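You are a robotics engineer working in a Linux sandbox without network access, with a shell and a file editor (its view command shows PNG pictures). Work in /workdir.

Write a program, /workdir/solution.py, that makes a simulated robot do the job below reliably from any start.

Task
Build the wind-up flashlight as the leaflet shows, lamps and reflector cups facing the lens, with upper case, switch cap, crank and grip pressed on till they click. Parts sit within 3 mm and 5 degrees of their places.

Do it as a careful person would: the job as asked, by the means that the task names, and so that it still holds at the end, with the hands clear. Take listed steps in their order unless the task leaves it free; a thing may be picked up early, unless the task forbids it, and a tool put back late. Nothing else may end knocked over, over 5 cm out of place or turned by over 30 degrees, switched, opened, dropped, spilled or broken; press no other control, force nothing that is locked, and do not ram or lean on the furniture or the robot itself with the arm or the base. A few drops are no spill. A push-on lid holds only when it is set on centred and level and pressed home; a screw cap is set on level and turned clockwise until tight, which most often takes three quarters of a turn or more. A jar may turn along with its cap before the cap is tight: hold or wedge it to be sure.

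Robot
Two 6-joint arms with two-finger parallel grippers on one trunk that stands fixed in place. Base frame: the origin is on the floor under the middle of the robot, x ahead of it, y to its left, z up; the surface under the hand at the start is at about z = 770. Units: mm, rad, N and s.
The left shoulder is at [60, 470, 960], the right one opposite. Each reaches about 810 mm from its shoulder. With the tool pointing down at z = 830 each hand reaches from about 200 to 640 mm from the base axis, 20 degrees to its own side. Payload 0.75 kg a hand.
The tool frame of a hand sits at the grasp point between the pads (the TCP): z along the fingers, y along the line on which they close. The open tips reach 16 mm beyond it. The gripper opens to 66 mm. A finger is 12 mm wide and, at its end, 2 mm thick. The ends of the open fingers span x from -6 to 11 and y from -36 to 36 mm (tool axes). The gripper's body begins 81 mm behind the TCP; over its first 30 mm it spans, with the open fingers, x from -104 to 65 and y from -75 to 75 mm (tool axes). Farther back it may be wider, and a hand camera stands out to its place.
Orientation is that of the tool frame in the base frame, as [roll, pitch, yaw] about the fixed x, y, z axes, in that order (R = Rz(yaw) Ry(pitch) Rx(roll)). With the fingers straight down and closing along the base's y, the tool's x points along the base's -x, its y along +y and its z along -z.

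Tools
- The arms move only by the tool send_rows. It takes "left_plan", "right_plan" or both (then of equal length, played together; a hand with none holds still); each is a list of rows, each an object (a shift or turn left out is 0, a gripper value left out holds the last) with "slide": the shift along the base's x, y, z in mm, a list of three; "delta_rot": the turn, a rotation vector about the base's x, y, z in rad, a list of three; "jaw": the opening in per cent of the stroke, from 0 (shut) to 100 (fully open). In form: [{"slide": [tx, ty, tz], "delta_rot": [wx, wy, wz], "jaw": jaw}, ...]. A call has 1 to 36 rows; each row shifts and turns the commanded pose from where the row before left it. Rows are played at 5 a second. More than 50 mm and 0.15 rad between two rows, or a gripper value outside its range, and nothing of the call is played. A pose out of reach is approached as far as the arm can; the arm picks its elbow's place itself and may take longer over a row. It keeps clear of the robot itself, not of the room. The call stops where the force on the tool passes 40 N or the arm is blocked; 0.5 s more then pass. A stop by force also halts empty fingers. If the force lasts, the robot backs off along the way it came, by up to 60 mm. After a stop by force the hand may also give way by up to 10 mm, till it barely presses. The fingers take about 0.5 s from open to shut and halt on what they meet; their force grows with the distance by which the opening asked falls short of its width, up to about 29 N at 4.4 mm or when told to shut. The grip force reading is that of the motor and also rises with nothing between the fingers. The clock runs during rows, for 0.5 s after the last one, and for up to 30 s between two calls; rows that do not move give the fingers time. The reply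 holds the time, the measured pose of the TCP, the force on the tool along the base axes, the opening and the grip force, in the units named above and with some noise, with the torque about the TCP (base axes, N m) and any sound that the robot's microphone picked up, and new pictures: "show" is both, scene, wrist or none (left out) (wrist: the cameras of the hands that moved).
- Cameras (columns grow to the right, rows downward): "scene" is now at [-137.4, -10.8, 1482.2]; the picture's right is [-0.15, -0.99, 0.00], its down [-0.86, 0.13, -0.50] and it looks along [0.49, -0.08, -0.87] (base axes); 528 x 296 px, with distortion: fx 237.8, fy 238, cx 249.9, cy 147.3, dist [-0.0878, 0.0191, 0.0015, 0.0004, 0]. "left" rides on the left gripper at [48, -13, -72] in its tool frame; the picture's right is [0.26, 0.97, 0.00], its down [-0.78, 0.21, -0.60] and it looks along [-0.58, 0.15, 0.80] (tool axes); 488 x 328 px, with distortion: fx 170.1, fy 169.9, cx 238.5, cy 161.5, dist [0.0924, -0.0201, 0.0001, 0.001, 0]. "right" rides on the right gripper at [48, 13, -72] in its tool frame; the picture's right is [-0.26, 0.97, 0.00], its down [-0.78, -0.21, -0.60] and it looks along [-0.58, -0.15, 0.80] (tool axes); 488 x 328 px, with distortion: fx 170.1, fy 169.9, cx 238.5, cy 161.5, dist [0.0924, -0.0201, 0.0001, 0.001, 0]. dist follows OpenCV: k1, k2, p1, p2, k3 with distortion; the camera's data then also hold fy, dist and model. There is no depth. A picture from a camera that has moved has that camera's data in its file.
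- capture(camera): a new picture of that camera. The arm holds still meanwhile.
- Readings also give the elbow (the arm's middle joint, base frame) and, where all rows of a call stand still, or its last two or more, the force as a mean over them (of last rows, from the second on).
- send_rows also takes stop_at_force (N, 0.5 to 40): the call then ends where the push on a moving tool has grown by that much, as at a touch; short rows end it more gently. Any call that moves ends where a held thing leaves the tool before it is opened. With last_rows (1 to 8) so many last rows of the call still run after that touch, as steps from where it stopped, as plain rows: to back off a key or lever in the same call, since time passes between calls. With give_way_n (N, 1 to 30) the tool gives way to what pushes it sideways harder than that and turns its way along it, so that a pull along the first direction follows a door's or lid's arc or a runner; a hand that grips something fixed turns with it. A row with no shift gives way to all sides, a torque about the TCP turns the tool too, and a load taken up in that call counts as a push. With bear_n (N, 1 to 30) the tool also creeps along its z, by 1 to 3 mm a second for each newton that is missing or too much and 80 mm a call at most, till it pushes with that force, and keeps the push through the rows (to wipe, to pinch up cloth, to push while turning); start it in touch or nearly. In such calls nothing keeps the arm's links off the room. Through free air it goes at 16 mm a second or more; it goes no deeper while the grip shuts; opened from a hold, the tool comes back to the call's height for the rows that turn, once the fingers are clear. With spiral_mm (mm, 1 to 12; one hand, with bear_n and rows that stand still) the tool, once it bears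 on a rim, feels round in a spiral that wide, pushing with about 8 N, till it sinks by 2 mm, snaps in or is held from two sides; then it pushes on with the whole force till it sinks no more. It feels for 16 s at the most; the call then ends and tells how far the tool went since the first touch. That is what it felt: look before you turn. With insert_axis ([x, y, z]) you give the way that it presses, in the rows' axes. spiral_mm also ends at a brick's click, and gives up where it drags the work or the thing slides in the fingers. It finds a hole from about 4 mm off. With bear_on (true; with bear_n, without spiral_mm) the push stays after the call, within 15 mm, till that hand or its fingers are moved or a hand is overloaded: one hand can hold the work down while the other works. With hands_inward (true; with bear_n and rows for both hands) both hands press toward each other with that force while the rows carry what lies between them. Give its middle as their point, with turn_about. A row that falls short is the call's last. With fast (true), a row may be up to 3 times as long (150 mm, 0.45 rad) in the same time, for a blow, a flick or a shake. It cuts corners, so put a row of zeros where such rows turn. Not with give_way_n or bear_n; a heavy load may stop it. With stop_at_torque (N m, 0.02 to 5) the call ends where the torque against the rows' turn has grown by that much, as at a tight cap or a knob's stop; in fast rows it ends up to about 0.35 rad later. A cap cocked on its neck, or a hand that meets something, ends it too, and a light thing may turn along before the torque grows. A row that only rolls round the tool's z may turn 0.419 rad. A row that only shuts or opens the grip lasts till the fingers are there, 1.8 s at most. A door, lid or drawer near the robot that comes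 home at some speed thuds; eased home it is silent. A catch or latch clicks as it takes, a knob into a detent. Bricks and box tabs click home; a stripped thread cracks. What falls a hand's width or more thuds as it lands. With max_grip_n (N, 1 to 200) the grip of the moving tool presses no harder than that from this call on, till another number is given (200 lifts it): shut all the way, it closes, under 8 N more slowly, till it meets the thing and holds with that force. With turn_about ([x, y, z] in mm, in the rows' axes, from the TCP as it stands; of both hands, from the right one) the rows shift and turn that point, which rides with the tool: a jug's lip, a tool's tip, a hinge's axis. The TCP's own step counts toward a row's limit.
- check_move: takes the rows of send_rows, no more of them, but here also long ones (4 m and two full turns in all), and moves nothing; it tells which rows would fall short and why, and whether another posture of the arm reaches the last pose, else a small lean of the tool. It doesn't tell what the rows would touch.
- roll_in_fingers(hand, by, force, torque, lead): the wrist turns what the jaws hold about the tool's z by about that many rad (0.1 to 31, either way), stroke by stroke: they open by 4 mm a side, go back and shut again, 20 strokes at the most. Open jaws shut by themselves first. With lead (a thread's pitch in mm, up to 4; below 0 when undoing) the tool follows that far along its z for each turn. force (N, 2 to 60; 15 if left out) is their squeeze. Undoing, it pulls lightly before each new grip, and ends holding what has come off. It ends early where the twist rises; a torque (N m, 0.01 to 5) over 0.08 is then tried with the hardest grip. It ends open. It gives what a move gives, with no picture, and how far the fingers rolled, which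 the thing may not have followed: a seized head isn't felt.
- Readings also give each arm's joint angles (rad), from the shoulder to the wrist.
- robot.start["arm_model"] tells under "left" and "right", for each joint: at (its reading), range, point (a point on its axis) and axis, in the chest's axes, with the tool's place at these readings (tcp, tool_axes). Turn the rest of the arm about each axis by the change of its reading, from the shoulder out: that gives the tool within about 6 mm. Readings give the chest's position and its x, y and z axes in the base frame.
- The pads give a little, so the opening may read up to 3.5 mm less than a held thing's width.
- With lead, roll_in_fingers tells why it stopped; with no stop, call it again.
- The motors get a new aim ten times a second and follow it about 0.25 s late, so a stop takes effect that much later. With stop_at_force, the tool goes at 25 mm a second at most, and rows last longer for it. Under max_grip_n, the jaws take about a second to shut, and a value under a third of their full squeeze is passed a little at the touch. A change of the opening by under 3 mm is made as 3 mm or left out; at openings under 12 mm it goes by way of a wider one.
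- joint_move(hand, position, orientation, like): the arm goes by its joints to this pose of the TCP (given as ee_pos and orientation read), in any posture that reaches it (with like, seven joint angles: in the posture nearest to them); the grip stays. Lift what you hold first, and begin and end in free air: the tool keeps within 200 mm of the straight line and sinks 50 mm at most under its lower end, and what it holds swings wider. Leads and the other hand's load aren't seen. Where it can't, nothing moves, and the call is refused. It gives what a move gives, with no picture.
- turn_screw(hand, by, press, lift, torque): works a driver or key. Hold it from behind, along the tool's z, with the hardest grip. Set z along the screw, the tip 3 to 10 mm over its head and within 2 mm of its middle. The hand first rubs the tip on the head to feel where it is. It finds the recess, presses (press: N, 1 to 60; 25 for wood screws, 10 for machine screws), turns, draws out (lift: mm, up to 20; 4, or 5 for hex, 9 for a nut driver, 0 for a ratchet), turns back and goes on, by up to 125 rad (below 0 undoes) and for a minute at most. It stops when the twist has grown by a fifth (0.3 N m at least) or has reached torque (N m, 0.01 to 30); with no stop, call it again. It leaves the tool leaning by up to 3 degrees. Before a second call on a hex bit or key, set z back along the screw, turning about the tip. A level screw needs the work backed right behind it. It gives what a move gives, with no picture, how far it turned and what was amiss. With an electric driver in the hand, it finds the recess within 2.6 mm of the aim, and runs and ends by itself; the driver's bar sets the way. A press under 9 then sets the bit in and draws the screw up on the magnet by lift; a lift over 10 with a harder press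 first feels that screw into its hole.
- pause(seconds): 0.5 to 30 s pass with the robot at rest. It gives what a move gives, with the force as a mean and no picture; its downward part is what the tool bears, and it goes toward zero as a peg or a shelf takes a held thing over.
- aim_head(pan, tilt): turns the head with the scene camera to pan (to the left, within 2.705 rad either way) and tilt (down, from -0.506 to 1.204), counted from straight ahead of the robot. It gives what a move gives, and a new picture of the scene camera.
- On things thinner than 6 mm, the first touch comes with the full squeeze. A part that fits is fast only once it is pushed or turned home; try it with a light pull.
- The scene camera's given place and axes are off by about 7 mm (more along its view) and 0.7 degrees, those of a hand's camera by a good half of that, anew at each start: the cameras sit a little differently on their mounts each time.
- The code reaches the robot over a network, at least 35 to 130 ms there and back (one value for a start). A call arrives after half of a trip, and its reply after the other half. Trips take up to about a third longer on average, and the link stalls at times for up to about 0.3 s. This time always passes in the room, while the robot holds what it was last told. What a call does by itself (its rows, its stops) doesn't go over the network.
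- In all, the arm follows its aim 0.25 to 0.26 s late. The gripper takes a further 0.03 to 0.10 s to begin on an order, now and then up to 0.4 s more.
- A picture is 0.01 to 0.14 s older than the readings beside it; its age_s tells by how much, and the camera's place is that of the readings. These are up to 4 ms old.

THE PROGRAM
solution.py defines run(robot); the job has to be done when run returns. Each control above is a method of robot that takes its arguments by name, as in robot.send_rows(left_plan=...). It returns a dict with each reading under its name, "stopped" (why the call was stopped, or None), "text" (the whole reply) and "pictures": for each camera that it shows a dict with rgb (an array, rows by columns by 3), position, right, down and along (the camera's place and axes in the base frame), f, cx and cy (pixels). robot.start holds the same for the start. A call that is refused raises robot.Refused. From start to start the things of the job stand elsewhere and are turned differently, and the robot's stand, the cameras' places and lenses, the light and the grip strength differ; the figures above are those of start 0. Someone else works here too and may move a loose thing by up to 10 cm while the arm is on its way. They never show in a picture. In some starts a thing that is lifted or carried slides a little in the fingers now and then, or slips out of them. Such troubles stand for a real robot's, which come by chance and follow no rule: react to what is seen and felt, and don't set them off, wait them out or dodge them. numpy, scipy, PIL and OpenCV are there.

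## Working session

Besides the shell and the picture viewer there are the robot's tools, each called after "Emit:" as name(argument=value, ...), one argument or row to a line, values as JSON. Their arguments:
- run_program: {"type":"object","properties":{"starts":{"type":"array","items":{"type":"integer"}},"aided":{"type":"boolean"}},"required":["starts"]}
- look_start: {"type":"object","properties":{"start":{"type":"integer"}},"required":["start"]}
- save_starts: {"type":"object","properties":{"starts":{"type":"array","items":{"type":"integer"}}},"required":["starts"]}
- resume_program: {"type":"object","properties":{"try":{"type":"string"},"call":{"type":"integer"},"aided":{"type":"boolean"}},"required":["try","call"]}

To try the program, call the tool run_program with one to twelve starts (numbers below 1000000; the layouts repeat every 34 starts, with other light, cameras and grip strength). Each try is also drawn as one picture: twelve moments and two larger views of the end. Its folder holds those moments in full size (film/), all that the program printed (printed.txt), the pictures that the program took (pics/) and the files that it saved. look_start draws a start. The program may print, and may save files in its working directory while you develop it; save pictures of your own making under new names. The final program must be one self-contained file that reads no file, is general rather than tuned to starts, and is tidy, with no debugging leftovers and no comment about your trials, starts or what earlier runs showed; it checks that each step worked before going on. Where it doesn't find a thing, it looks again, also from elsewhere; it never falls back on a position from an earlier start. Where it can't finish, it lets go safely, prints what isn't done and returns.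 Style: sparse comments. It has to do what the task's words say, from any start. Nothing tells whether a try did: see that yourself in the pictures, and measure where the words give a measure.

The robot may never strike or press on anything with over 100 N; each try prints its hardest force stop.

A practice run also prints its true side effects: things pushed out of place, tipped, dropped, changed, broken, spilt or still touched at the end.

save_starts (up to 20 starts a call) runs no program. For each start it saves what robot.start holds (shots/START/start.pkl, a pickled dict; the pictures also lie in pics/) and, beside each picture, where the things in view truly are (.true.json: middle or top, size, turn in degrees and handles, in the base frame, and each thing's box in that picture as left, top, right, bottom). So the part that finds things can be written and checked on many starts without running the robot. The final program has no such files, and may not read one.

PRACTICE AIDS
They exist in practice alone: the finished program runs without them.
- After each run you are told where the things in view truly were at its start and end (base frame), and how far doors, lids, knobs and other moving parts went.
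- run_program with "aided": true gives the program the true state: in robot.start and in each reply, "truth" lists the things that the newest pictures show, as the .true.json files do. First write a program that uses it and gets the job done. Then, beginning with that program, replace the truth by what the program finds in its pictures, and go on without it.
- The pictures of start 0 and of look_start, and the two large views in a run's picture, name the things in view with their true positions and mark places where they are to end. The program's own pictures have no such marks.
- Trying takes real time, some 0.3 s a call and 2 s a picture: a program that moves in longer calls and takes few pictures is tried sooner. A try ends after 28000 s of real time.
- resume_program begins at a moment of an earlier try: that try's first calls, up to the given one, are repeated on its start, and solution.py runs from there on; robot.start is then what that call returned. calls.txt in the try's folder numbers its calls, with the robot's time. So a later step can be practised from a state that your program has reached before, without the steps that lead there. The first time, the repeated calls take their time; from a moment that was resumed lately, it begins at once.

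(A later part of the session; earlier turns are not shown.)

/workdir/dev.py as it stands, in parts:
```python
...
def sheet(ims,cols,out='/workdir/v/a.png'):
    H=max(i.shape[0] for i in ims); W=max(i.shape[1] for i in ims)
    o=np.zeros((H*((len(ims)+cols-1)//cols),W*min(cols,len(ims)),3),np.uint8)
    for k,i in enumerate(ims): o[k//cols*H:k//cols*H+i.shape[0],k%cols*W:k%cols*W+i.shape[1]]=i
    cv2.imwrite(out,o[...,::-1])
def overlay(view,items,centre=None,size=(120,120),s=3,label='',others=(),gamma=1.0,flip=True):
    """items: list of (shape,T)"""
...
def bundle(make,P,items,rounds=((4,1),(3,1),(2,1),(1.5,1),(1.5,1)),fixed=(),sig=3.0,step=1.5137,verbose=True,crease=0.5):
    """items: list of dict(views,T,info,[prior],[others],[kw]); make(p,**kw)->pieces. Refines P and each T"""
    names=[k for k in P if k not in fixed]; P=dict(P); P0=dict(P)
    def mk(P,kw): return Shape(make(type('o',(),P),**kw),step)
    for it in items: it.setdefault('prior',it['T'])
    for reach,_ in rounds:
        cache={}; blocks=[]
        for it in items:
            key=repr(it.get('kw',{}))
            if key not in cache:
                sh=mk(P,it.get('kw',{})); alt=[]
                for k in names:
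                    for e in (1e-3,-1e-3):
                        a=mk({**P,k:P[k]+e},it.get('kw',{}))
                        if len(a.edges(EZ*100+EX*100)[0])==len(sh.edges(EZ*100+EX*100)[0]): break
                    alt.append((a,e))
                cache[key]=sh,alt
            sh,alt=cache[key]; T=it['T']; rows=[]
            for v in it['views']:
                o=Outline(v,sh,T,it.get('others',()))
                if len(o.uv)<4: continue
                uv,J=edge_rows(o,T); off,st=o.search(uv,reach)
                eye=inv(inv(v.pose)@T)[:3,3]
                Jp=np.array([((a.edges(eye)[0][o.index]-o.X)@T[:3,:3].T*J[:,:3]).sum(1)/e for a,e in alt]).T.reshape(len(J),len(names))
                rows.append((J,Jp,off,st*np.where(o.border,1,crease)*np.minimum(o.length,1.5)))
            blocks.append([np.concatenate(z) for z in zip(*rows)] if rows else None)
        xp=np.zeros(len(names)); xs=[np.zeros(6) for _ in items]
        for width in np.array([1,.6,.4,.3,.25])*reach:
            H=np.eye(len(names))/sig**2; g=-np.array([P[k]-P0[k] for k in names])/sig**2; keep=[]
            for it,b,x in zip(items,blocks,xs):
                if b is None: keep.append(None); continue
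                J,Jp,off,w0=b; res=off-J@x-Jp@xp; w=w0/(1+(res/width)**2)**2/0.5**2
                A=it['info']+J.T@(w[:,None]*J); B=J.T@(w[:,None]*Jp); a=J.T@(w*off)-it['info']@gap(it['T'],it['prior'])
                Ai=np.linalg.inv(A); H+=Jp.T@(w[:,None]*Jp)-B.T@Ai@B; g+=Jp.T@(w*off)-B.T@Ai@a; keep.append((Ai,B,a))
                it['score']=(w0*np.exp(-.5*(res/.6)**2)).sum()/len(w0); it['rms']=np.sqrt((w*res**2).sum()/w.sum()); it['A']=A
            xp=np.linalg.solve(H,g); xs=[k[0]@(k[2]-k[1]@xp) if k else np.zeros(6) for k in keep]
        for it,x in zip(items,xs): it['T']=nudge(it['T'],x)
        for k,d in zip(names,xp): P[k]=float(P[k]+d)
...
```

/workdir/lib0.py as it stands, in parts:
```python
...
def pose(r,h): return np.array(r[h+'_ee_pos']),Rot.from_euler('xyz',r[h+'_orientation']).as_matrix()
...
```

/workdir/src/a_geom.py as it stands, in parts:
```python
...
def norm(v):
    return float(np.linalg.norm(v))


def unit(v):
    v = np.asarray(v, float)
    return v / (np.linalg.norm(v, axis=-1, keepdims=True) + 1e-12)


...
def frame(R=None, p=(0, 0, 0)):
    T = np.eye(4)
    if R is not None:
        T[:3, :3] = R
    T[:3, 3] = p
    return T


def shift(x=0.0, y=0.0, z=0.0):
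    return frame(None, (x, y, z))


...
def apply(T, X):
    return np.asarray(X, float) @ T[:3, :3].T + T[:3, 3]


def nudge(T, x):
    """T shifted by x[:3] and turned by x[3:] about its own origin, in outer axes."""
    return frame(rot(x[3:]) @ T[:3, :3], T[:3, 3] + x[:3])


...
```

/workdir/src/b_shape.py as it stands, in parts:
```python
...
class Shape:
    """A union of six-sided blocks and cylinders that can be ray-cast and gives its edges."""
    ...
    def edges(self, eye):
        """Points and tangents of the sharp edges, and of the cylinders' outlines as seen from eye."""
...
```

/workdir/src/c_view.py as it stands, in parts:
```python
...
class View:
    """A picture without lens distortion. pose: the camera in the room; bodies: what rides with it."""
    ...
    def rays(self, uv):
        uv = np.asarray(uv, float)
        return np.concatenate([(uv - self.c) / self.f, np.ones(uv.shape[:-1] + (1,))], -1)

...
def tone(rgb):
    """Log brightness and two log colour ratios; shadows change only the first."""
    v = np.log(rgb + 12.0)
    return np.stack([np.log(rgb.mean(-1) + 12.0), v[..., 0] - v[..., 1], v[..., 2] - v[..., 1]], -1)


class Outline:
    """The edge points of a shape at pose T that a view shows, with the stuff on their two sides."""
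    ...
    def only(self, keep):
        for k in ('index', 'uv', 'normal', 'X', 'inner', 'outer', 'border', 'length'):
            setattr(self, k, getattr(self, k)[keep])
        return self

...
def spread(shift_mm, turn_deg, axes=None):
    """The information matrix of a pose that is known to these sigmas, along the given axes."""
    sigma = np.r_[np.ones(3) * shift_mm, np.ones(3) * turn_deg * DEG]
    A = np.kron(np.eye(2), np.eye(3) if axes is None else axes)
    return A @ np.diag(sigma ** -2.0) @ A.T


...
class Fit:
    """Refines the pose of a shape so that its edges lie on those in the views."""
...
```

View /workdir/v/a.png

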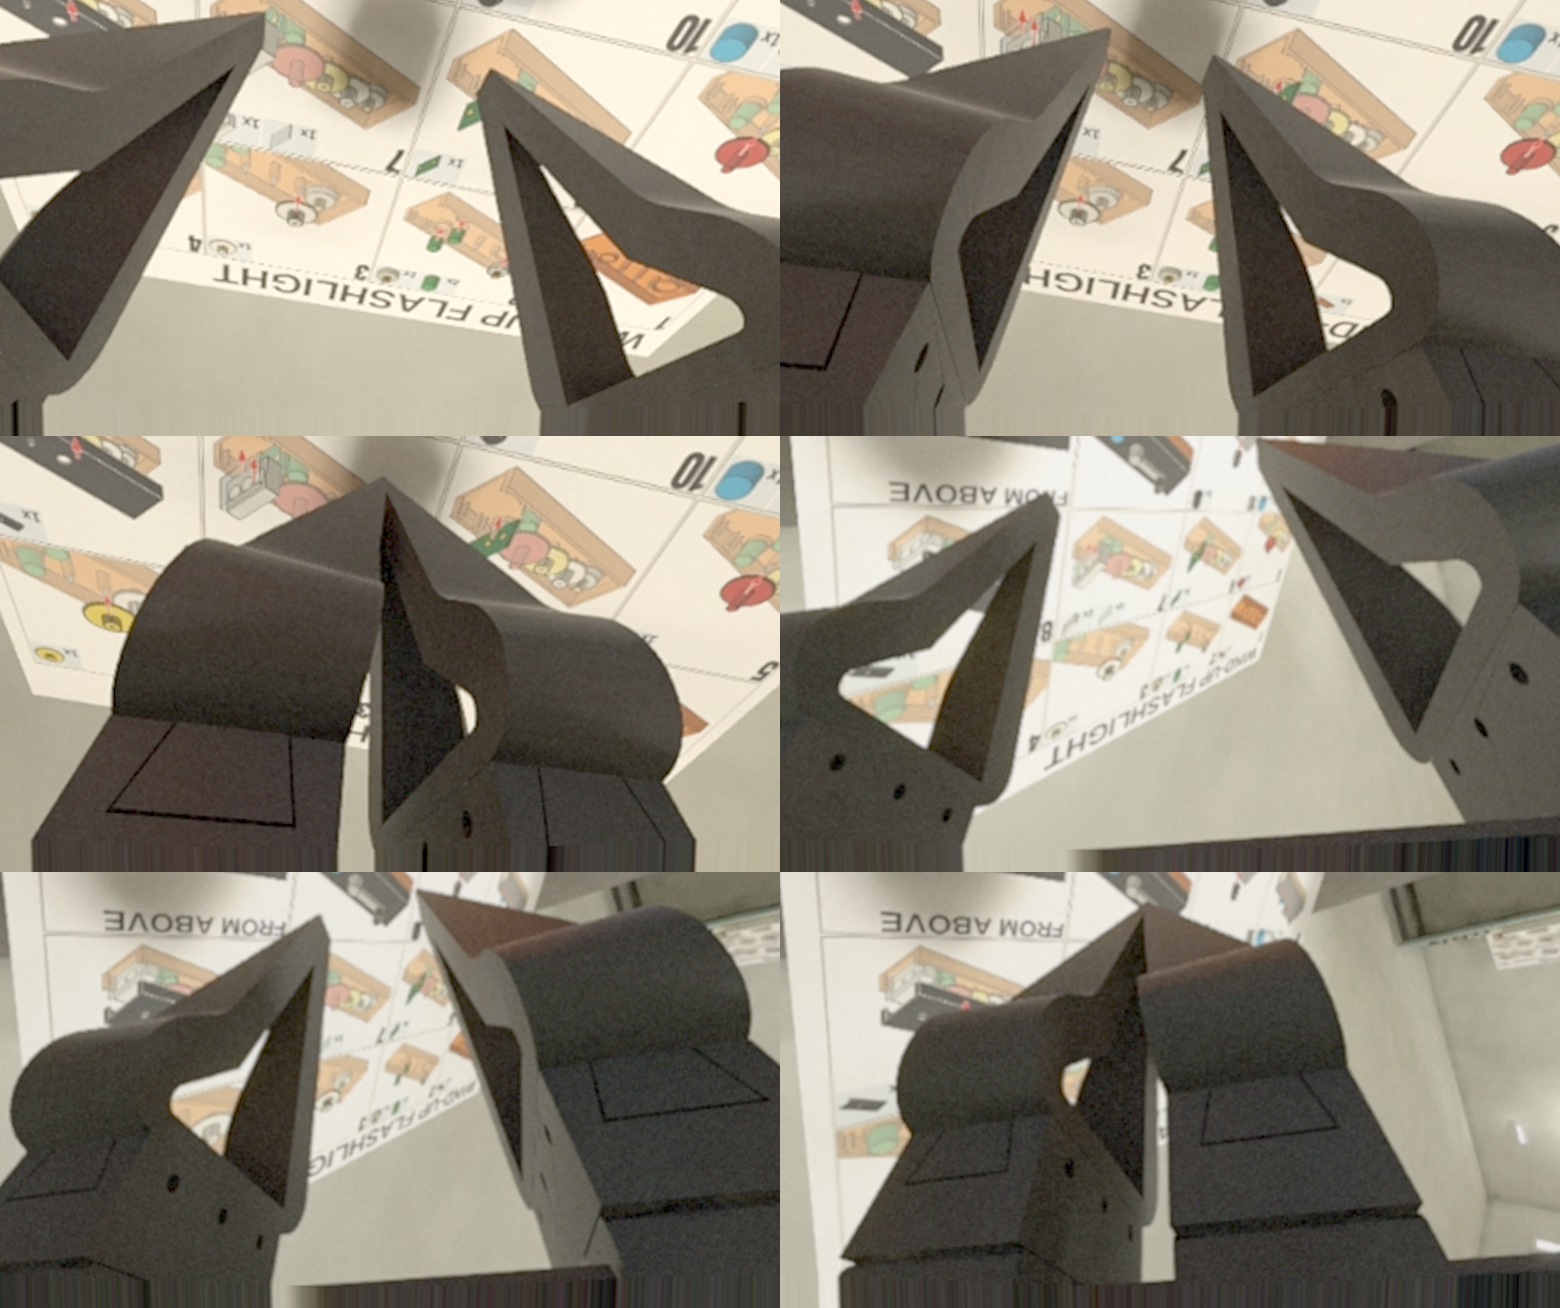

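View /workdir/v/b.png

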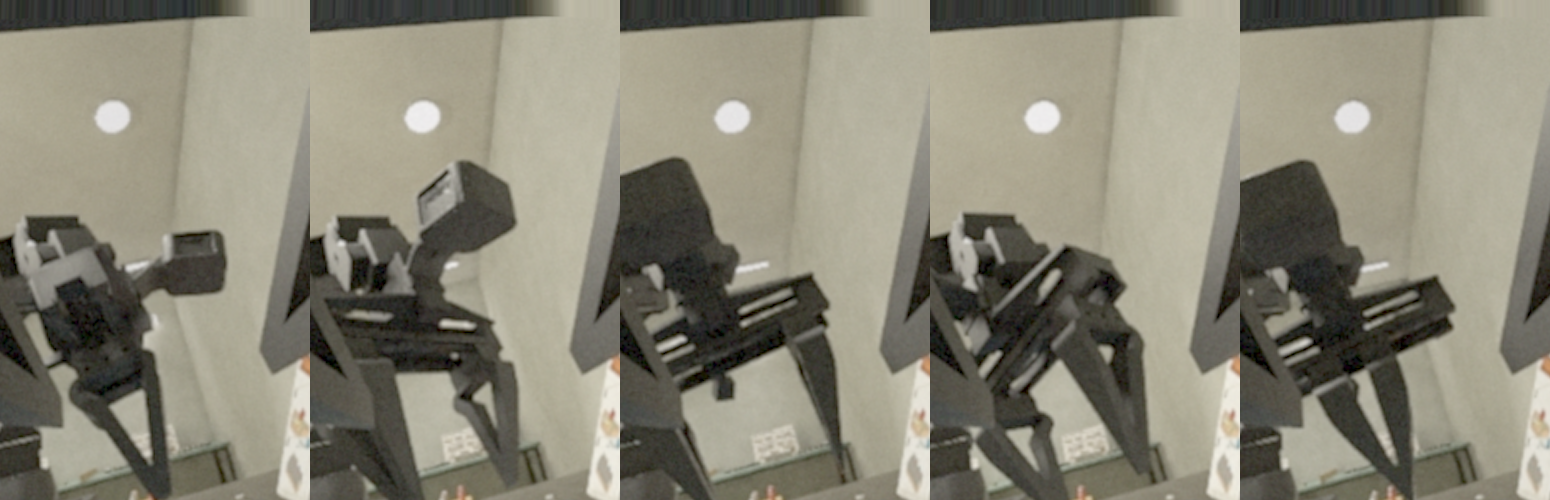

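```bash
cd /workdir; cat > t3.py <<'E'
from dev import *
L=pickle.load(open('runs/007_start0/log.pkl','rb'))
J=[e for e in L if e['tag']=='jaw']
def tool(r,h): return frame(Rotation.from_euler('xyz',r[h+'_orientation']).as_matrix(),r[h+'_ee_pos'])
E=[J[0],J[3],J[6],J[8],J[11],J[14]]
def tri(name,*obs):
    A=[];b=[]
    for k,s,X,Y in obs:
        e=E[k];h=e['h'];v=View(e['r']['pictures'][h]); C=inv(tool(e['r'],h))@v.pose
        d=unit(C[:3,:3]@v.rays([(X-780*(k%2)+100)/2,(Y-436*(k//2)+220)/2])); o=C[:3,3]-[0,s*e['r'][h+'_width']/2,0]
        M=np.eye(3)-np.outer(d,d); A.append(M); b.append(M@o)
    A=np.vstack(A);b=np.concatenate(b);x=np.linalg.lstsq(A,b,rcond=None)[0]; print(name,x,np.abs(A@x-b).max().round(2))
tri('tipnear A',(0,-1,266,13),(1,-1,1110,29),(2,-1,383,478))
tri('tipnear B',(0,1,490,70),(1,1,1213,55),(2,1,383,478))
tri('tipnear AB',(0,-1,266,13),(0,1,490,70))
tri('tipfar AB',(0,-1,266,49),(0,1,477,97))
tri('apex AB',(0,-1,237,66),(0,1,506,127))
tri('apex B',(0,1,506,127),(1,1,1221,111))
tri('holebottom A',(0,-1,69,360),(1,-1,981,373))
tri('holebottom B',(0,1,568,405),(1,1,1253,398),(2,1,384,825))
tri('kink B',(0,1,712,210),(1,1,1333,182),(2,1,440,600))
tri('holekink B',(0,1,637,249),(1,1,1301,232),(2,1,424,662))
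tri('kink outer B',(1,1,1415,196),(2,1,540,612))
tri('kink outer A',(1,-1,908,85),(2,-1,258,548))
tri('bulge B',(1,1,1438,290),(2,1,508,690))
tri('base B',(0,1,530,375),(1,1,1226,365),(2,1,369,810))
tri('R tipnear AB',(3,-1,1045,495),(3,1,1259,440))
tri('R tipnear A',(3,-1,1045,495),(4,-1,319,914),(5,-1,1145,903))
tri('R tipfar AB',(3,-1,1059,517),(3,1,1261,470))
tri('R holebottom A',(3,-1,982,782),(4,-1,286,1208),(5,-1,1142,1198))
E
python3 t3.py
```

```text
tipnear A [ 6.28 -0.87 15.45] 0.31
tipnear B [ 6.21 -0.86 14.79] 0.14
tipnear AB [ 6.33 -0.66 15.12] 0.33
tipfar AB [-4.38  0.06 15.41] 0.02
apex AB [ 2.83 -1.04 -7.09] 0.28
apex B [ 1.84 -0.21 -6.03] 0.11
holebottom A [-18.71  -8.06 -55.73] 0.21
holebottom B [-17.82   5.04 -56.44] 0.13
kink B [ 25.47  -1.71 -48.41] 1.09
holekink B [ 11.93   2.15 -45.52] 0.97
kink outer B [ 19.19  17.04 -41.34] 0.01
kink outer A [ 19.59 -21.   -39.89] 0.12
bulge B [ 23.73   4.36 -57.32] 0.39
base B [-25.17   4.31 -51.05] 1.52
R tipnear AB [ 6.89 -1.29 21.23] 0.37
R tipnear A [ 6.7  -1.66 22.05] 0.51
R tipfar AB [-2.84 -1.22 22.57] 0.05
R holebottom A [-19.01  -7.66 -46.82] 0.19
```

```bash
cd /workdir; python3 - <<'E'
s=open('dev.py').read()
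old=s[s.index("            key=repr(it.get('kw',{}))"):s.index("                o=Outline(v,sh,T,it.get('others',()))")]
new='''            T=it['T']; rows=[]
            for v in it['views']:
                kw=getattr(v,'kw',it.get('kw',{})); key=repr(kw)
                if key not in cache:
                    sh=mk(P,kw); alt=[]
                    for k in names:
                        for e in (1e-3,-1e-3):
                            a=mk({**P,k:P[k]+e},kw)
                            if len(a.edges(EZ*100+EX*100)[0])==len(sh.edges(EZ*100+EX*100)[0]): break
                        alt.append((a,e))
                    cache[key]=sh,alt
                sh,alt=cache[key]
'''
s=s.replace(old,new).replace("                if len(o.uv)<4: continue\n","                if 'keep' in it: o.only(it['keep'](o))\n                if len(o.uv)<4: continue\n")
open('dev.py','w').write(s)
E
cat > calib_finger.py <<'E'
from dev import *
def tool(r,h): return frame(Rotation.from_euler('xyz',r[h+'_orientation']).as_matrix(),r[h+'_ee_pos'])
def make(p,w):
    out=[]
    for s in(-1,1):
        S=[(16,p.a0,p.b0,p.g0,p.t0),(-6,p.a2,p.b2,p.g2,p.t2),(-40,p.a1,p.b1,p.g1,p.t1)]
        for lo,hi in zip(S,S[1:]):
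            out.append(dict(stuff=FINGER,corners=np.array([[l[1+i],s*(w/2+l[3+j]),l[0]] for l in(lo,hi) for j in(0,1) for i in(0,1)])))
    return out
P=dict(a0=-4.4,b0=6.3,g0=0,t0=1.5,a2=-11,b2=11,g2=0.5,t2=8,a1=-21,b1=19,g1=3.5,t1=19)
L=pickle.load(open('runs/007_start0/log.pkl','rb'))+pickle.load(open('runs/006_start0/log.pkl','rb'))[3:200:12]
items=[]
for h,dz in(('left',0),('right',6)):
    V=[]
    for e in L:
        if e['h']==h and e['r'].get('pictures') and e['tag']!='side':
            v=View(e['r']['pictures'][h]); v.pose=inv(tool(e['r'],h))@v.pose; v.kw=dict(w=e['r'][h+'_width']); V.append(v)
    print(np.std([v.pose[:3,3] for v in V],0),len(V))
    items.append(dict(views=V,T=shift(0,-1,dz-.5),info=spread(4,0.5),keep=lambda o:o.border&(o.X[:,2]>-36)))
P=bundle(make,P,items,fixed=('a0',))
for it in items: print(gap(it['T'],np.eye(4))*[1,1,1,57,57,57])
ims=[]
for it in items:
    for k in (0,3,6):
        v=it['views'][k]; ims.append(overlay(v,[(Shape(make(type('o',(),P),**v.kw),1),it['T'])],(244,170),(260,130),3,gamma=.5))
sheet(ims,2)
E
python3 calib_finger.py
```

```text
[0.36 0.41 0.09] 10
[0.11 0.16 0.11] 9
b0=5.34(0.11), g0=-0.01(0.04), t0=1.48(0.16), a2=-12.44(0.24), b2=9.40(0.18), g2=2.19(0.05), t2=11.94(0.15), a1=-24.87(0.45), b1=17.46(0.37), g1=5.61(0.07), t1=23.06(0.19)
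score [0.94 1.01] rms 0.2054197940195695
[ 0.87 -0.78 -0.29 -0.26 -0.08  0.05]
[ 0.76 -1.83  8.53  0.01  0.28 -0.4 ]
```

View /workdir/v/a.png

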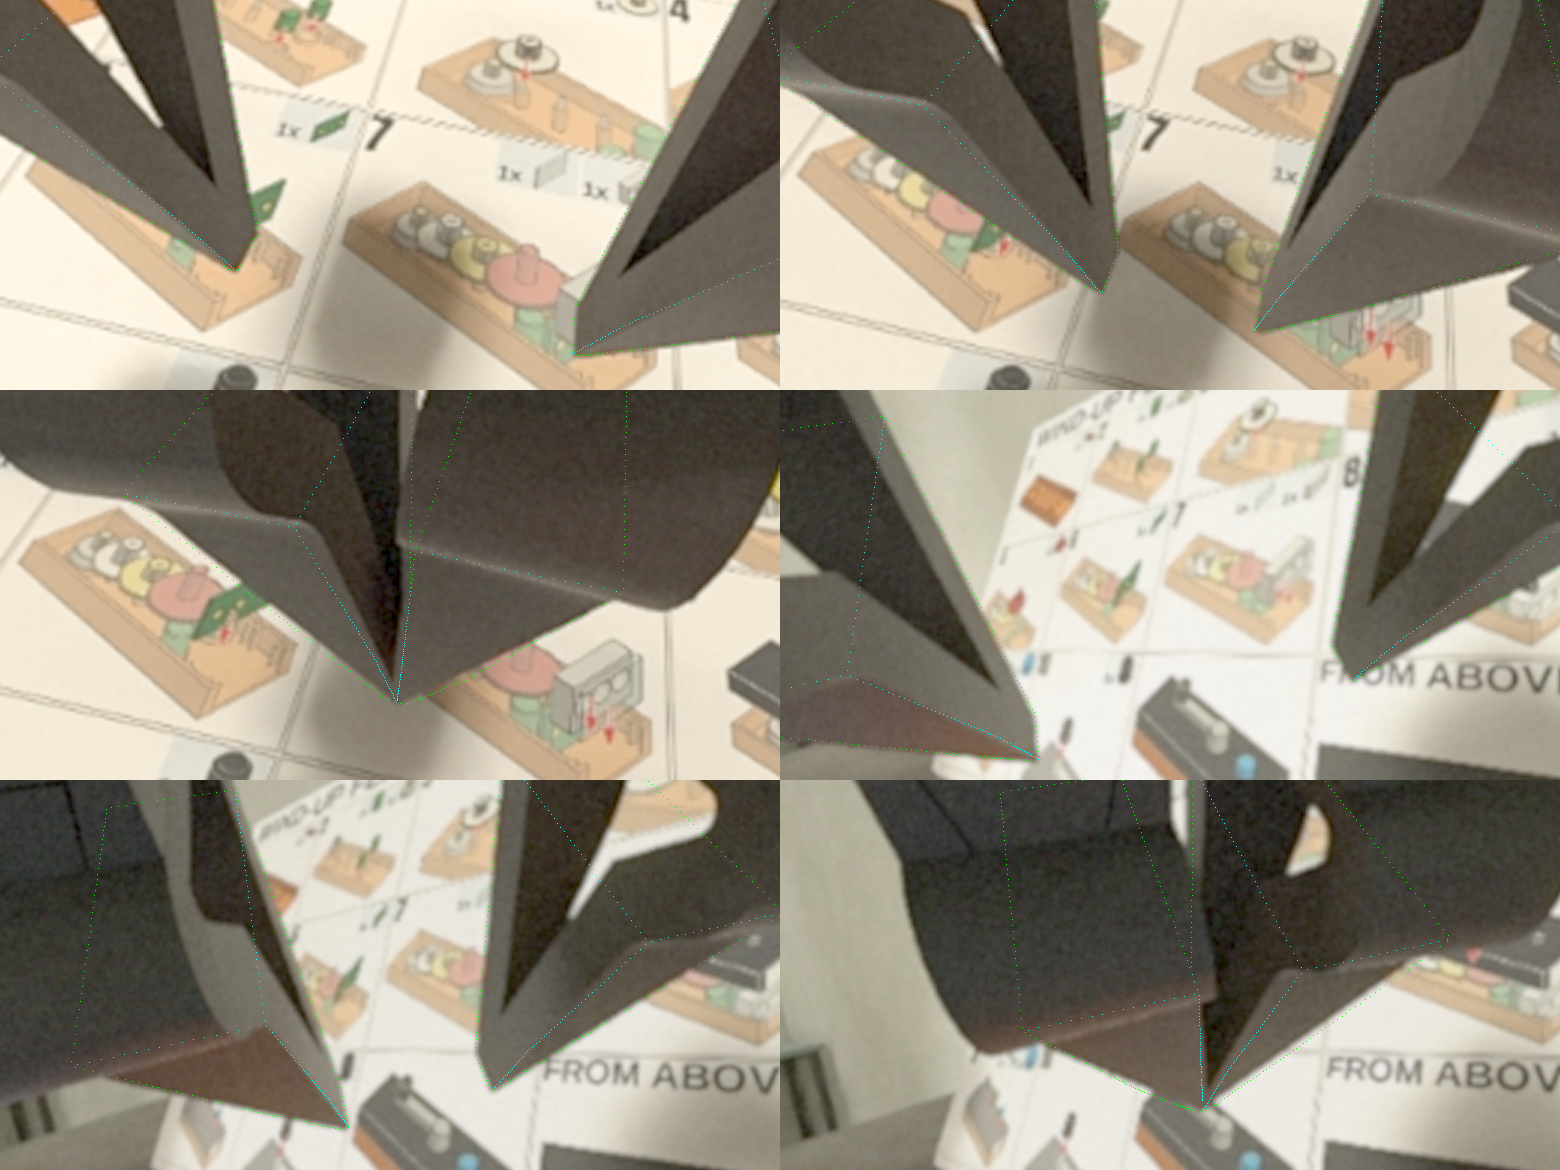

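```bash
cd /workdir; cat >> src/c_view.py <<'E'
def slide(view, outline, radius, step=1.5, count=1):
    """The best shifts of an outline across the picture, as (score, shift in pixels)."""
    if not hasattr(view, 'slopes'):
        t = cv2.GaussianBlur(tone(view.rgb).astype(np.float32), (0, 0), 0.8) * np.float32([1, 2.5, 2.5])
        gx, gy = (cv2.Sobel(t, -1, 1 - k, k, scale=0.25) for k in (0, 1))
        power = np.array([np.linalg.norm(gx * np.cos(a) + gy * np.sin(a), axis=-1) for a in np.arange(8) * np.pi / 8])
        power = np.maximum(power - 0.5 * np.roll(power, 4, 0), 0)
        view.slopes = power / (power + 0.2) * view.inside
    every = max(1, len(outline.uv) // 250)
    uv, normal, border = outline.uv[::every], outline.normal[::every], outline.border[::every]
    bins = np.rint(np.arctan2(normal[:, 1], normal[:, 0]) * 8 / np.pi).astype(int) % 8
    t = np.arange(-radius, radius + 0.01, step)
    x = np.clip(np.rint(uv[:, :1] + t), 0, view.w - 1).astype(int)
    y = np.clip(np.rint(uv[:, 1:] + t), 0, view.h - 1).astype(int)
    worth = np.where(border, 1.0, 0.3)
    score = np.tensordot(worth / worth.sum(), view.slopes[bins[:, None, None], y[:, :, None], x[:, None]], 1)
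    score = score.astype(np.float32)
    peaks = np.argwhere(score >= cv2.dilate(score, np.ones((3, 3))))
    best = sorted(peaks, key=lambda p: -score[p[0], p[1]])[:count]
    return [(float(score[i, j]), np.array([t[j], t[i]])) for i, j in best]


E
cat > src/d_models.py <<'E'
# ---------------------------------------------------------------- the hand and the parts

def fingers(width):
    sections = [(16, -4.4, 5.3, 0, 1.5), (-6, -12.4, 9.4, 2.2, 11.9), (-40, -24.9, 17.5, 5.6, 23.1),
                (-44, -25, 24, 6, 25), (-70, -25, 27, 8, 28)]
    return [dict(stuff=FINGER, corners=np.array([[s[1 + i], side * (width / 2 + s[3 + j]), s[0]]
                                                 for s in pair for j in (0, 1) for i in (0, 1)]))
            for side in (-1, 1) for pair in zip(sections, sections[1:])]


E
cat >> dev.py <<'E'
def tool_of(r,h): return frame(Rotation.from_euler('xyz',r[h+'_orientation']).as_matrix(),r[h+'_ee_pos'])
def obj(P): return type('o',(),P)
def mount_of(L,h,n=12):
    """camera pose in the true tool frame from the fingers"""
    E=[e for e in L if h in e['r'].get('pictures',{}) and e['r'][h+'_width']>64]
    E=E[::max(1,len(E)//n)]; V=[]
    Cs=[inv(tool_of(e['r'],h))@View(e['r']['pictures'][h]).pose for e in E]
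    C=nudge(Cs[0],np.mean([gap(c,Cs[0]) for c in Cs],0))
    for e in E:
        v=View(e['r']['pictures'][h]); v.pose=C; V.append(v)
    sh=Shape(fingers(65.9)[0:2]+fingers(65.9)[4:6])
    best=max((Fit(V[:3],sh,shift(0,0,z),spread(4,.5),reaches=(8,5,3,2),prior=np.eye(4)) for z in(-6,0,6)),key=lambda f:f.score)
    f=Fit(V,sh,best.T,spread(4,.5),reaches=(2,1.5),prior=np.eye(4))
    return inv(f.T)@C
def view_of(e,h,mount):
    v=View(e['r']['pictures'][h]); v.pose=tool_of(e['r'],h)@mount; v.bodies=[(Shape(fingers(e['r'][h+'_width'])),inv(mount))]; v.h_=h; v.e=e
    return v
E
cat > calib_case.py <<'E'
from dev import *
L=pickle.load(open('runs/006_start0/log.pkl','rb'))
M={h:mount_of(L,h) for h in('left','right')}; print(M)
TC=frame(rot([0,0,-np.pi/2]),[420,70,779])
P=dict(X=75,Y=28,H=18,F=2.5,W=2.5,Wr=2.5,jx=84.5,jxr=84.5,jy=36.5,jyf=28,jh=5,jg=76.5,jgy=28.5,g=20,cx=34.7,cy=15.5,ch=6.5,co=9.5,ci=8,dx=-53.3,dh=6.5,do=14.5,di=12.5,p1=-31.2,p2=-7.8,p3=18.2,t1=25,t2=29,t3=33.5,s1=18,s2=21.5,s3=25.5,pr=3,pin=1.2,
  r1=73.5,r2a=67.7,r2b=69.3,r3a=52.5,r3b=54,r4a=46.5,r4b=48,ry=21,rh=17.9)
def make(p):
    o=[box((-p.X,p.X),(-p.Y,p.Y),(0,p.F),ORANGE),box((-p.X,-p.X+p.Wr),(-p.Y,p.Y),(0,p.H),ORANGE),rod(p.do,(p.F,p.dh),ORANGE,(p.dx,0),p.di)]
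    for s in(-1,1):
        o+=[box((-p.X,p.X),(s*p.Y,s*(p.Y-p.W)),(0,p.H),ORANGE),rod(p.co,(p.F,p.ch),ORANGE,(p.cx,s*p.cy),p.ci)]
        o+=[box(x,(s*p.ry,s*(p.Y-1)),(p.F,p.rh),ORANGE) for x in((p.r1,p.X),(p.r2a,p.r2b),(p.r3a,p.r3b),(p.r4a,p.r4b))]
        jx=p.jx if s>0 else p.jxr
        o+=[box((s*p.jg,s*jx),(-p.jy,p.jyf),(0,p.jh),WOOD),box((s*p.g,s*jx),(-p.jy,-p.jgy),(0,p.jh),WOOD)]
    for x,s,t in((p.p1,p.s1,p.t1),(p.p2,p.s2,p.t2),(p.p3,p.s3,p.t3)):
        o+=[rod(p.pr,(p.F,s),ORANGE,(x,0)),rod(p.pin,(s,t),STEEL,(x,0))]
    return o
if __name__=='__main__':
    sh=Shape(make(obj(P))); items=[]
    for i,e in enumerate(L):
        if e['tag']=='lower case' and e['r'].get('pictures'):
            v=view_of(e,e['h'],M[e['h']]); t0=time.time(); best=None
            for sc,d in slide(v,Outline(v,sh,TC),30,count=3):
                z=apply(inv(v.pose),TC[:3,3])[2]; T=nudge(TC,np.r_[v.pose[:3,:2]@d*z/v.f,0,0,0])
                f=Fit([v],sh,T,spread(12,4),reaches=(8,6,5,4,3,2,1.5),prior=TC)
                if best is None or f.score>best.score: best=f
            print(i,round(best.score,2),gap(best.T,TC)*[1,1,1,57,57,57],round(time.time()-t0,2))
            items.append(dict(views=[v],T=best.T,info=spread(15,5),prior=TC,i=i))
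    P=bundle(make,P,items,fixed=('X',),rounds=[(r,1) for r in(2.5,2,2,1.5,1.5,1.2,1.2)])
    pickle.dump((P,[(it['i'],it['T']) for it in items],M),open('case_cal.pkl','wb'))
    sh=Shape(make(obj(P)),1)
    sheet([overlay(it['views'][0],[(sh,it['T'])],(244,105),(260,170),3,str(it['i'])) for it in items[3::4][:6]]+[overlay(it['views'][0],[(sh,it['T'])],(244,105),(260,170),3,str(it['i'])) for it in items[-2:-1]],2)
E
python3 calib_case.py
```

```text
{'left': array([[  0.26,  -0.77,  -0.58,  47.24],
       [  0.97,   0.21,   0.15, -12.95],
       [  0.  ,  -0.6 ,   0.8 , -72.2 ],
       [  0.  ,   0.  ,   0.  ,   1.  ]]), 'right': array([[ -0.27,  -0.77,  -0.58,  46.87],
       [  0.96,  -0.21,  -0.17,  16.39],
       [  0.01,  -0.6 ,   0.8 , -78.59],
       [  0.  ,   0.  ,   0.  ,   1.  ]])}
53 0.63 [-3.88  7.26 -1.42 -2.71  6.31  2.82] 0.19
56 0.46 [ 5.59  7.05 -2.07  0.93 -8.76  2.28] 0.21
59 0.58 [ 1.66  7.63  2.59 -1.34  4.31  2.17] 0.18
62 0.58 [ 2.93 10.35  2.85 -0.98  4.96  2.35] 0.17
65 0.5 [ 1.76 11.9  -1.39  3.36  6.54  3.25] 0.14
68 0.66 [-0.32 10.74  3.12 -1.09  6.21  2.61] 0.1
71 0.5 [-0.64  7.07 -2.24 -0.67 -2.74  2.12] 0.16
74 0.64 [-1.7   8.99  2.82 -0.23  4.95  1.83] 0.17
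77 0.6 [ 0.43  8.92  3.23 -0.08  4.63  1.87] 0.2
80 0.62 [ 1.31 11.3   3.29 -0.07  5.13  1.79] 0.2
83 0.57 [ 0.58 12.91  3.59 -0.6   4.    2.17] 0.16
86 0.55 [-1.36 10.85  2.7   0.11  6.14  2.15] 0.17
89 0.62 [-5.33  7.33 -3.32  0.06  6.32  1.18] 0.13
92 0.56 [-2.41  7.29 -1.68  0.78  4.04  1.36] 0.14
95 0.59 [ 0.31 10.31 -0.51 -0.44  7.4   1.35] 0.16
98 0.65 [ 1.46 12.71  2.15  0.81  5.39  1.32] 0.18
101 0.64 [ 0.79 13.67  2.71 -1.62  1.69  0.56] 0.17
104 0.45 [-1.75  7.37  3.58  1.26  5.29  1.18] 0.2
124 0.54 [ 1.05  3.6  -5.07 -0.1   2.68 -2.52] 0.15
127 0.53 [ 5.54  8.07  1.42 -0.02 -1.58 -2.81] 0.19
130 0.58 [ 4.   10.86  3.89  1.13 -1.84 -2.56] 0.18
133 0.63 [ 1.47 12.77  3.55  1.02 -0.89 -2.54] 0.23
136 0.45 [ 1.22 10.15  7.19 -1.35  6.67 -1.19] 0.26
Y=28.00(0.01), H=19.30(0.08), F=3.34(0.08), W=3.00(0.01), Wr=3.00(0.04), jx=83.89(0.03), jxr=83.54(0.03), jy=36.75(0.02), jyf=28.29(0.16), jh=6.48(0.08), jg=75.95(0.03), jgy=29.02(0.02), g=20.12(0.03), cx=34.25(0.03), cy=15.26(0.03), ch=6.85(0.08), co=8.80(0.03), ci=8.50(0.03), dx=-51.98(0.03), dh=8.45(0.08), do=14.23(0.02), di=12.39(0.02), p1=-31.97(0.04), p2=-7.91(0.04), p3=18.15(0.04), t1=24.41(0.14), t2=28.83(0.14), t3=33.07(0.13), s1=16.92(0.12), s2=21.65(0.11), s3=26.14(0.11), pr=3.46(0.02), pin=1.28(0.02), r1=73.10(0.08), r2a=67.14(0.06), r2b=69.04(0.05), r3a=52.10(0.05), r3b=54.16(0.06), r4a=46.06(0.05), r4b=48.15(0.05), ry=20.71(0.03), rh=17.53(0.09)
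score [0.61 0.33 0.65 0.73 0.53 0.63 0.4  0.6  0.67 0.73 0.6  0.46 0.52 0.48 0.51 0.72 0.56 0.32 0.45 0.69 0.58 0.47 0.31] rms 0.15061060389563247
```

View /workdir/v/a.png

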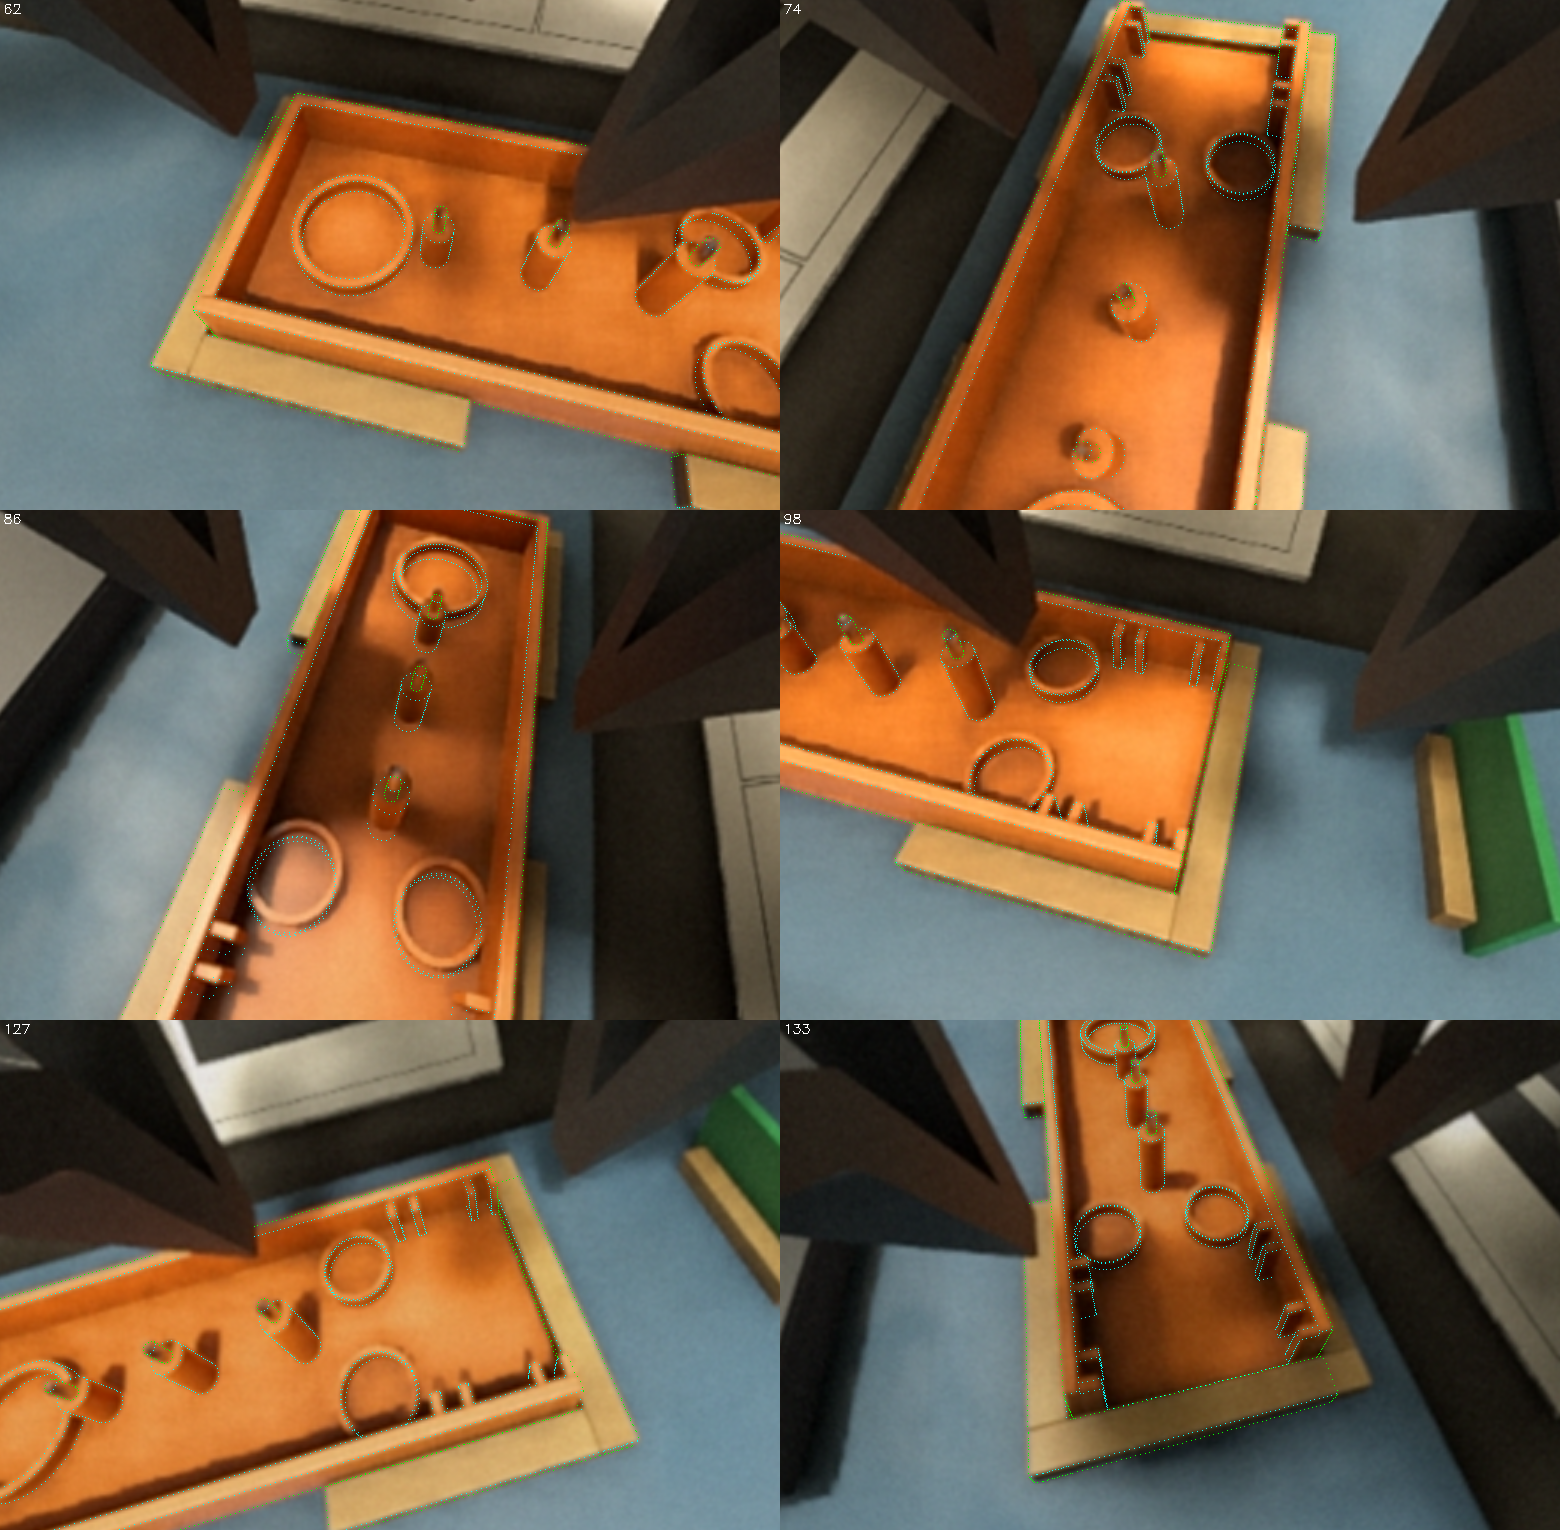

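```bash
cd /workdir; python3 - <<'E'
s=open('calib_case.py').read()
s=s[:s.index("P=dict(X=75")]+'''P=dict(X=75,Y=28,H=19.5,F=3,W=3,jx=83.7,jy=36.7,jh=6.3,jg=75.8,jgy=28.8,g=20,cx=34.2,cy=15.2,ch=7,co=9.6,ci=8,dx=-52,dh=8.4,do=14.2,di=12.4,p1=-32,p2=-8,p3=18,t1=24.4,t2=28.8,t3=33.1,s1=17,s2=21.6,s3=26.1,pr=3.5,pin=1.3,
  r1=73.1,r2a=67.1,r2b=69,r3a=52.1,r3b=54.1,r4a=46.1,r4b=48.1,ry=20.7,rh=17.6,ox=0,oy=0)
def make(p):
    o=[box((-p.X,p.X),(-p.Y,p.Y),(0,p.F),ORANGE),box((-p.X,-p.X+p.W),(-p.Y,p.Y),(0,p.H),ORANGE),rod(p.do,(p.F,p.dh),ORANGE,(p.dx,0),p.di)]
    for s in(-1,1):
        o+=[box((-p.X,p.X),(s*p.Y,s*(p.Y-p.W)),(0,p.H),ORANGE),rod(p.co,(p.F,p.ch),ORANGE,(p.cx,s*p.cy),p.ci)]
        o+=[box(x,(s*p.ry,s*(p.Y-1)),(p.F,p.rh),ORANGE) for x in((p.r1,p.X),(p.r2a,p.r2b),(p.r3a,p.r3b),(p.r4a,p.r4b))]
        o+=[box((p.ox+s*p.jg,p.ox+s*p.jx),(p.oy-p.jy,p.oy+p.jy),(0,p.jh),WOOD)]+[box((p.ox+s*p.g,p.ox+s*p.jx),(p.oy+t*p.jy,p.oy+t*p.jgy),(0,p.jh),WOOD) for t in(-1,1)]
    for x,s,t in((p.p1,p.s1,p.t1),(p.p2,p.s2,p.t2),(p.p3,p.s3,p.t3)):
        o+=[rod(p.pr,(p.F,s),ORANGE,(x,0)),rod(p.pin,(s,t),STEEL,(x,0))]
    return o
if __name__=='__main__':
    sh=Shape(make(obj(P))); items=[]; rng=np.random.default_rng(0)
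    for i,e in enumerate(L):
        if e['tag']=='lower case' and e['r'].get('pictures'):
            v=view_of(e,e['h'],M[e['h']]); t0=time.time(); best=None
            x0=np.array([0,10,2.5,0,5*DEG,2*DEG] if e['h']=='left' else [3,10,3,0,-1.5*DEG,-2.5*DEG])
            F=[Fit([v],sh,nudge(TC,x0+rng.normal(size=6)*[2,2,1.5,.01,.01,.005]),spread(12,4),reaches=(6,4,3,2,1.5,1.5),prior=TC) for k in range(8)]
            best=max(F,key=lambda f:f.score)
            print(i,round(best.score,2),sum(f.score>best.score-.02 for f in F),gap(best.T,TC)*[1,1,1,57,57,57],best.sigma*[1,1,1,57,57,57],round(time.time()-t0,2))
            items.append(dict(views=[v],T=best.T,info=spread(15,5),prior=TC,i=i))
    P=bundle(make,P,items,fixed=('X',),rounds=[(r,1) for r in(1.5,1.5,1.5,1.2,1.2)])
    pickle.dump((P,[(it['i'],it['T']) for it in items],M),open('case_cal.pkl','wb'))
    sh=Shape(make(obj(P)),1)
    sheet([overlay(it['views'][0],[(sh,it['T'])],(244,105),(190,140),4,str(it['i'])) for it in [items[k] for k in(3,11,15,21)]],2)
'''
open('calib_case.py','w').write(s)
E
python3 calib_case.py | tail -25
```

```text
53 0.76 3 [-2.3   8.08  1.31 -0.68  4.37  2.32] [0.06 0.04 0.09 0.08 0.18 0.05] 0.35
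56 0.7 3 [-0.63  7.47  1.97 -0.69  4.62  2.27] [0.05 0.04 0.09 0.08 0.19 0.04] 0.36
59 0.77 4 [ 1.38  8.04  2.24 -0.45  4.7   2.32] [0.06 0.04 0.12 0.12 0.18 0.05] 0.32
62 0.77 2 [ 2.86 10.3   2.69 -0.66  4.75  2.42] [0.04 0.04 0.06 0.06 0.12 0.03] 0.37
65 0.6 3 [ 1.08 12.49 -2.61 -0.42  7.37  2.68] [0.09 0.08 0.21 0.2  0.22 0.09] 0.22
68 0.84 3 [-0.32 13.79  1.69 -0.67  4.65  2.61] [0.07 0.08 0.2  0.19 0.21 0.08] 0.18
71 0.73 2 [-3.35  8.83  1.36 -0.5   4.68  1.9 ] [0.04 0.07 0.12 0.1  0.18 0.06] 0.26
74 0.65 1 [-1.73  8.99  1.33 -0.88  4.78  1.69] [0.06 0.12 0.14 0.13 0.21 0.06] 0.3
77 0.77 6 [ 0.24  8.87  2.28 -0.13  4.75  1.91] [0.05 0.05 0.09 0.08 0.16 0.05] 0.29
80 0.77 7 [ 1.31 10.99  2.49 -0.26  4.87  1.96] [0.04 0.05 0.06 0.08 0.12 0.03] 0.32
83 0.71 2 [ 0.71 13.32  1.71 -0.33  4.59  2.18] [0.04 0.04 0.09 0.09 0.18 0.05] 0.3
86 0.76 4 [-1.5  14.62  1.32 -0.31  5.01  2.16] [0.04 0.07 0.1  0.1  0.17 0.05] 0.28
89 0.79 2 [-3.32  9.5   0.95 -0.23  4.59  1.32] [0.08 0.06 0.23 0.18 0.17 0.09] 0.21
92 0.71 3 [-1.4   9.11  0.82 -0.19  4.84  1.2 ] [0.09 0.06 0.24 0.2  0.19 0.09] 0.22
95 0.76 5 [ 0.67 10.11  1.36  0.01  4.83  1.43] [0.08 0.04 0.14 0.15 0.15 0.08] 0.22
98 0.77 4 [ 1.49 12.19  1.85  0.06  4.87  1.41] [0.04 0.05 0.08 0.07 0.12 0.03] 0.34
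101 0.72 5 [-0.17 13.33  2.53 -0.18  5.91  1.29] [0.08 0.07 0.15 0.13 0.25 0.07] 0.37
104 0.77 2 [-2.26 15.09  1.37 -0.13  5.15  1.48] [0.05 0.06 0.1  0.08 0.18 0.05] 0.39
124 0.73 2 [ 2.21  4.6   1.05  1.3  -0.58 -2.42] [0.09 0.06 0.25 0.21 0.23 0.09] 0.22
127 0.72 3 [ 4.93  7.72  1.89  1.02 -1.11 -2.51] [0.04 0.05 0.08 0.08 0.12 0.04] 0.32
130 0.72 6 [ 3.96 10.79  2.66  1.29 -1.17 -2.74] [0.08 0.07 0.2  0.2  0.19 0.07] 0.32
133 0.72 6 [ 1.71 12.4   3.06  2.06 -1.96 -2.64] [0.07 0.06 0.12 0.1  0.2  0.06] 0.36
136 0.62 2 [-0.59 11.77  3.18  2.64 -2.06 -2.65] [0.08 0.09 0.14 0.12 0.24 0.07] 0.35
Y=28.04(0.01), H=19.44(0.07), F=3.69(0.07), W=2.98(0.01), jx=83.87(0.02), jy=36.75(0.02), jh=6.46(0.07), jg=76.03(0.02), jgy=29.02(0.02), g=20.15(0.03), cx=34.30(0.03), cy=15.25(0.02), ch=8.63(0.07), co=9.47(0.02), ci=7.87(0.02), dx=-51.93(0.03), dh=8.59(0.08), do=14.27(0.02), di=12.38(0.02), p1=-31.87(0.04), p2=-7.84(0.04), p3=18.27(0.03), t1=24.23(0.15), t2=28.71(0.13), t3=33.11(0.11), s1=17.14(0.11), s2=21.77(0.10), s3=26.30(0.10), pr=3.53(0.02), pin=1.33(0.02), r1=73.25(0.08), r2a=67.33(0.05), r2b=69.23(0.05), r3a=52.30(0.05), r3b=54.31(0.05), r4a=46.32(0.05), r4b=48.31(0.05), ry=20.72(0.03), rh=17.60(0.08), ox=0.19(0.02), oy=-0.03(0.02)
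score [0.65 0.56 0.67 0.75 0.51 0.82 0.6  0.63 0.68 0.74 0.65 0.64 0.71 0.7  0.73 0.74 0.56 0.54 0.66 0.7  0.6  0.49 0.45] rms 0.13254751614039548
```

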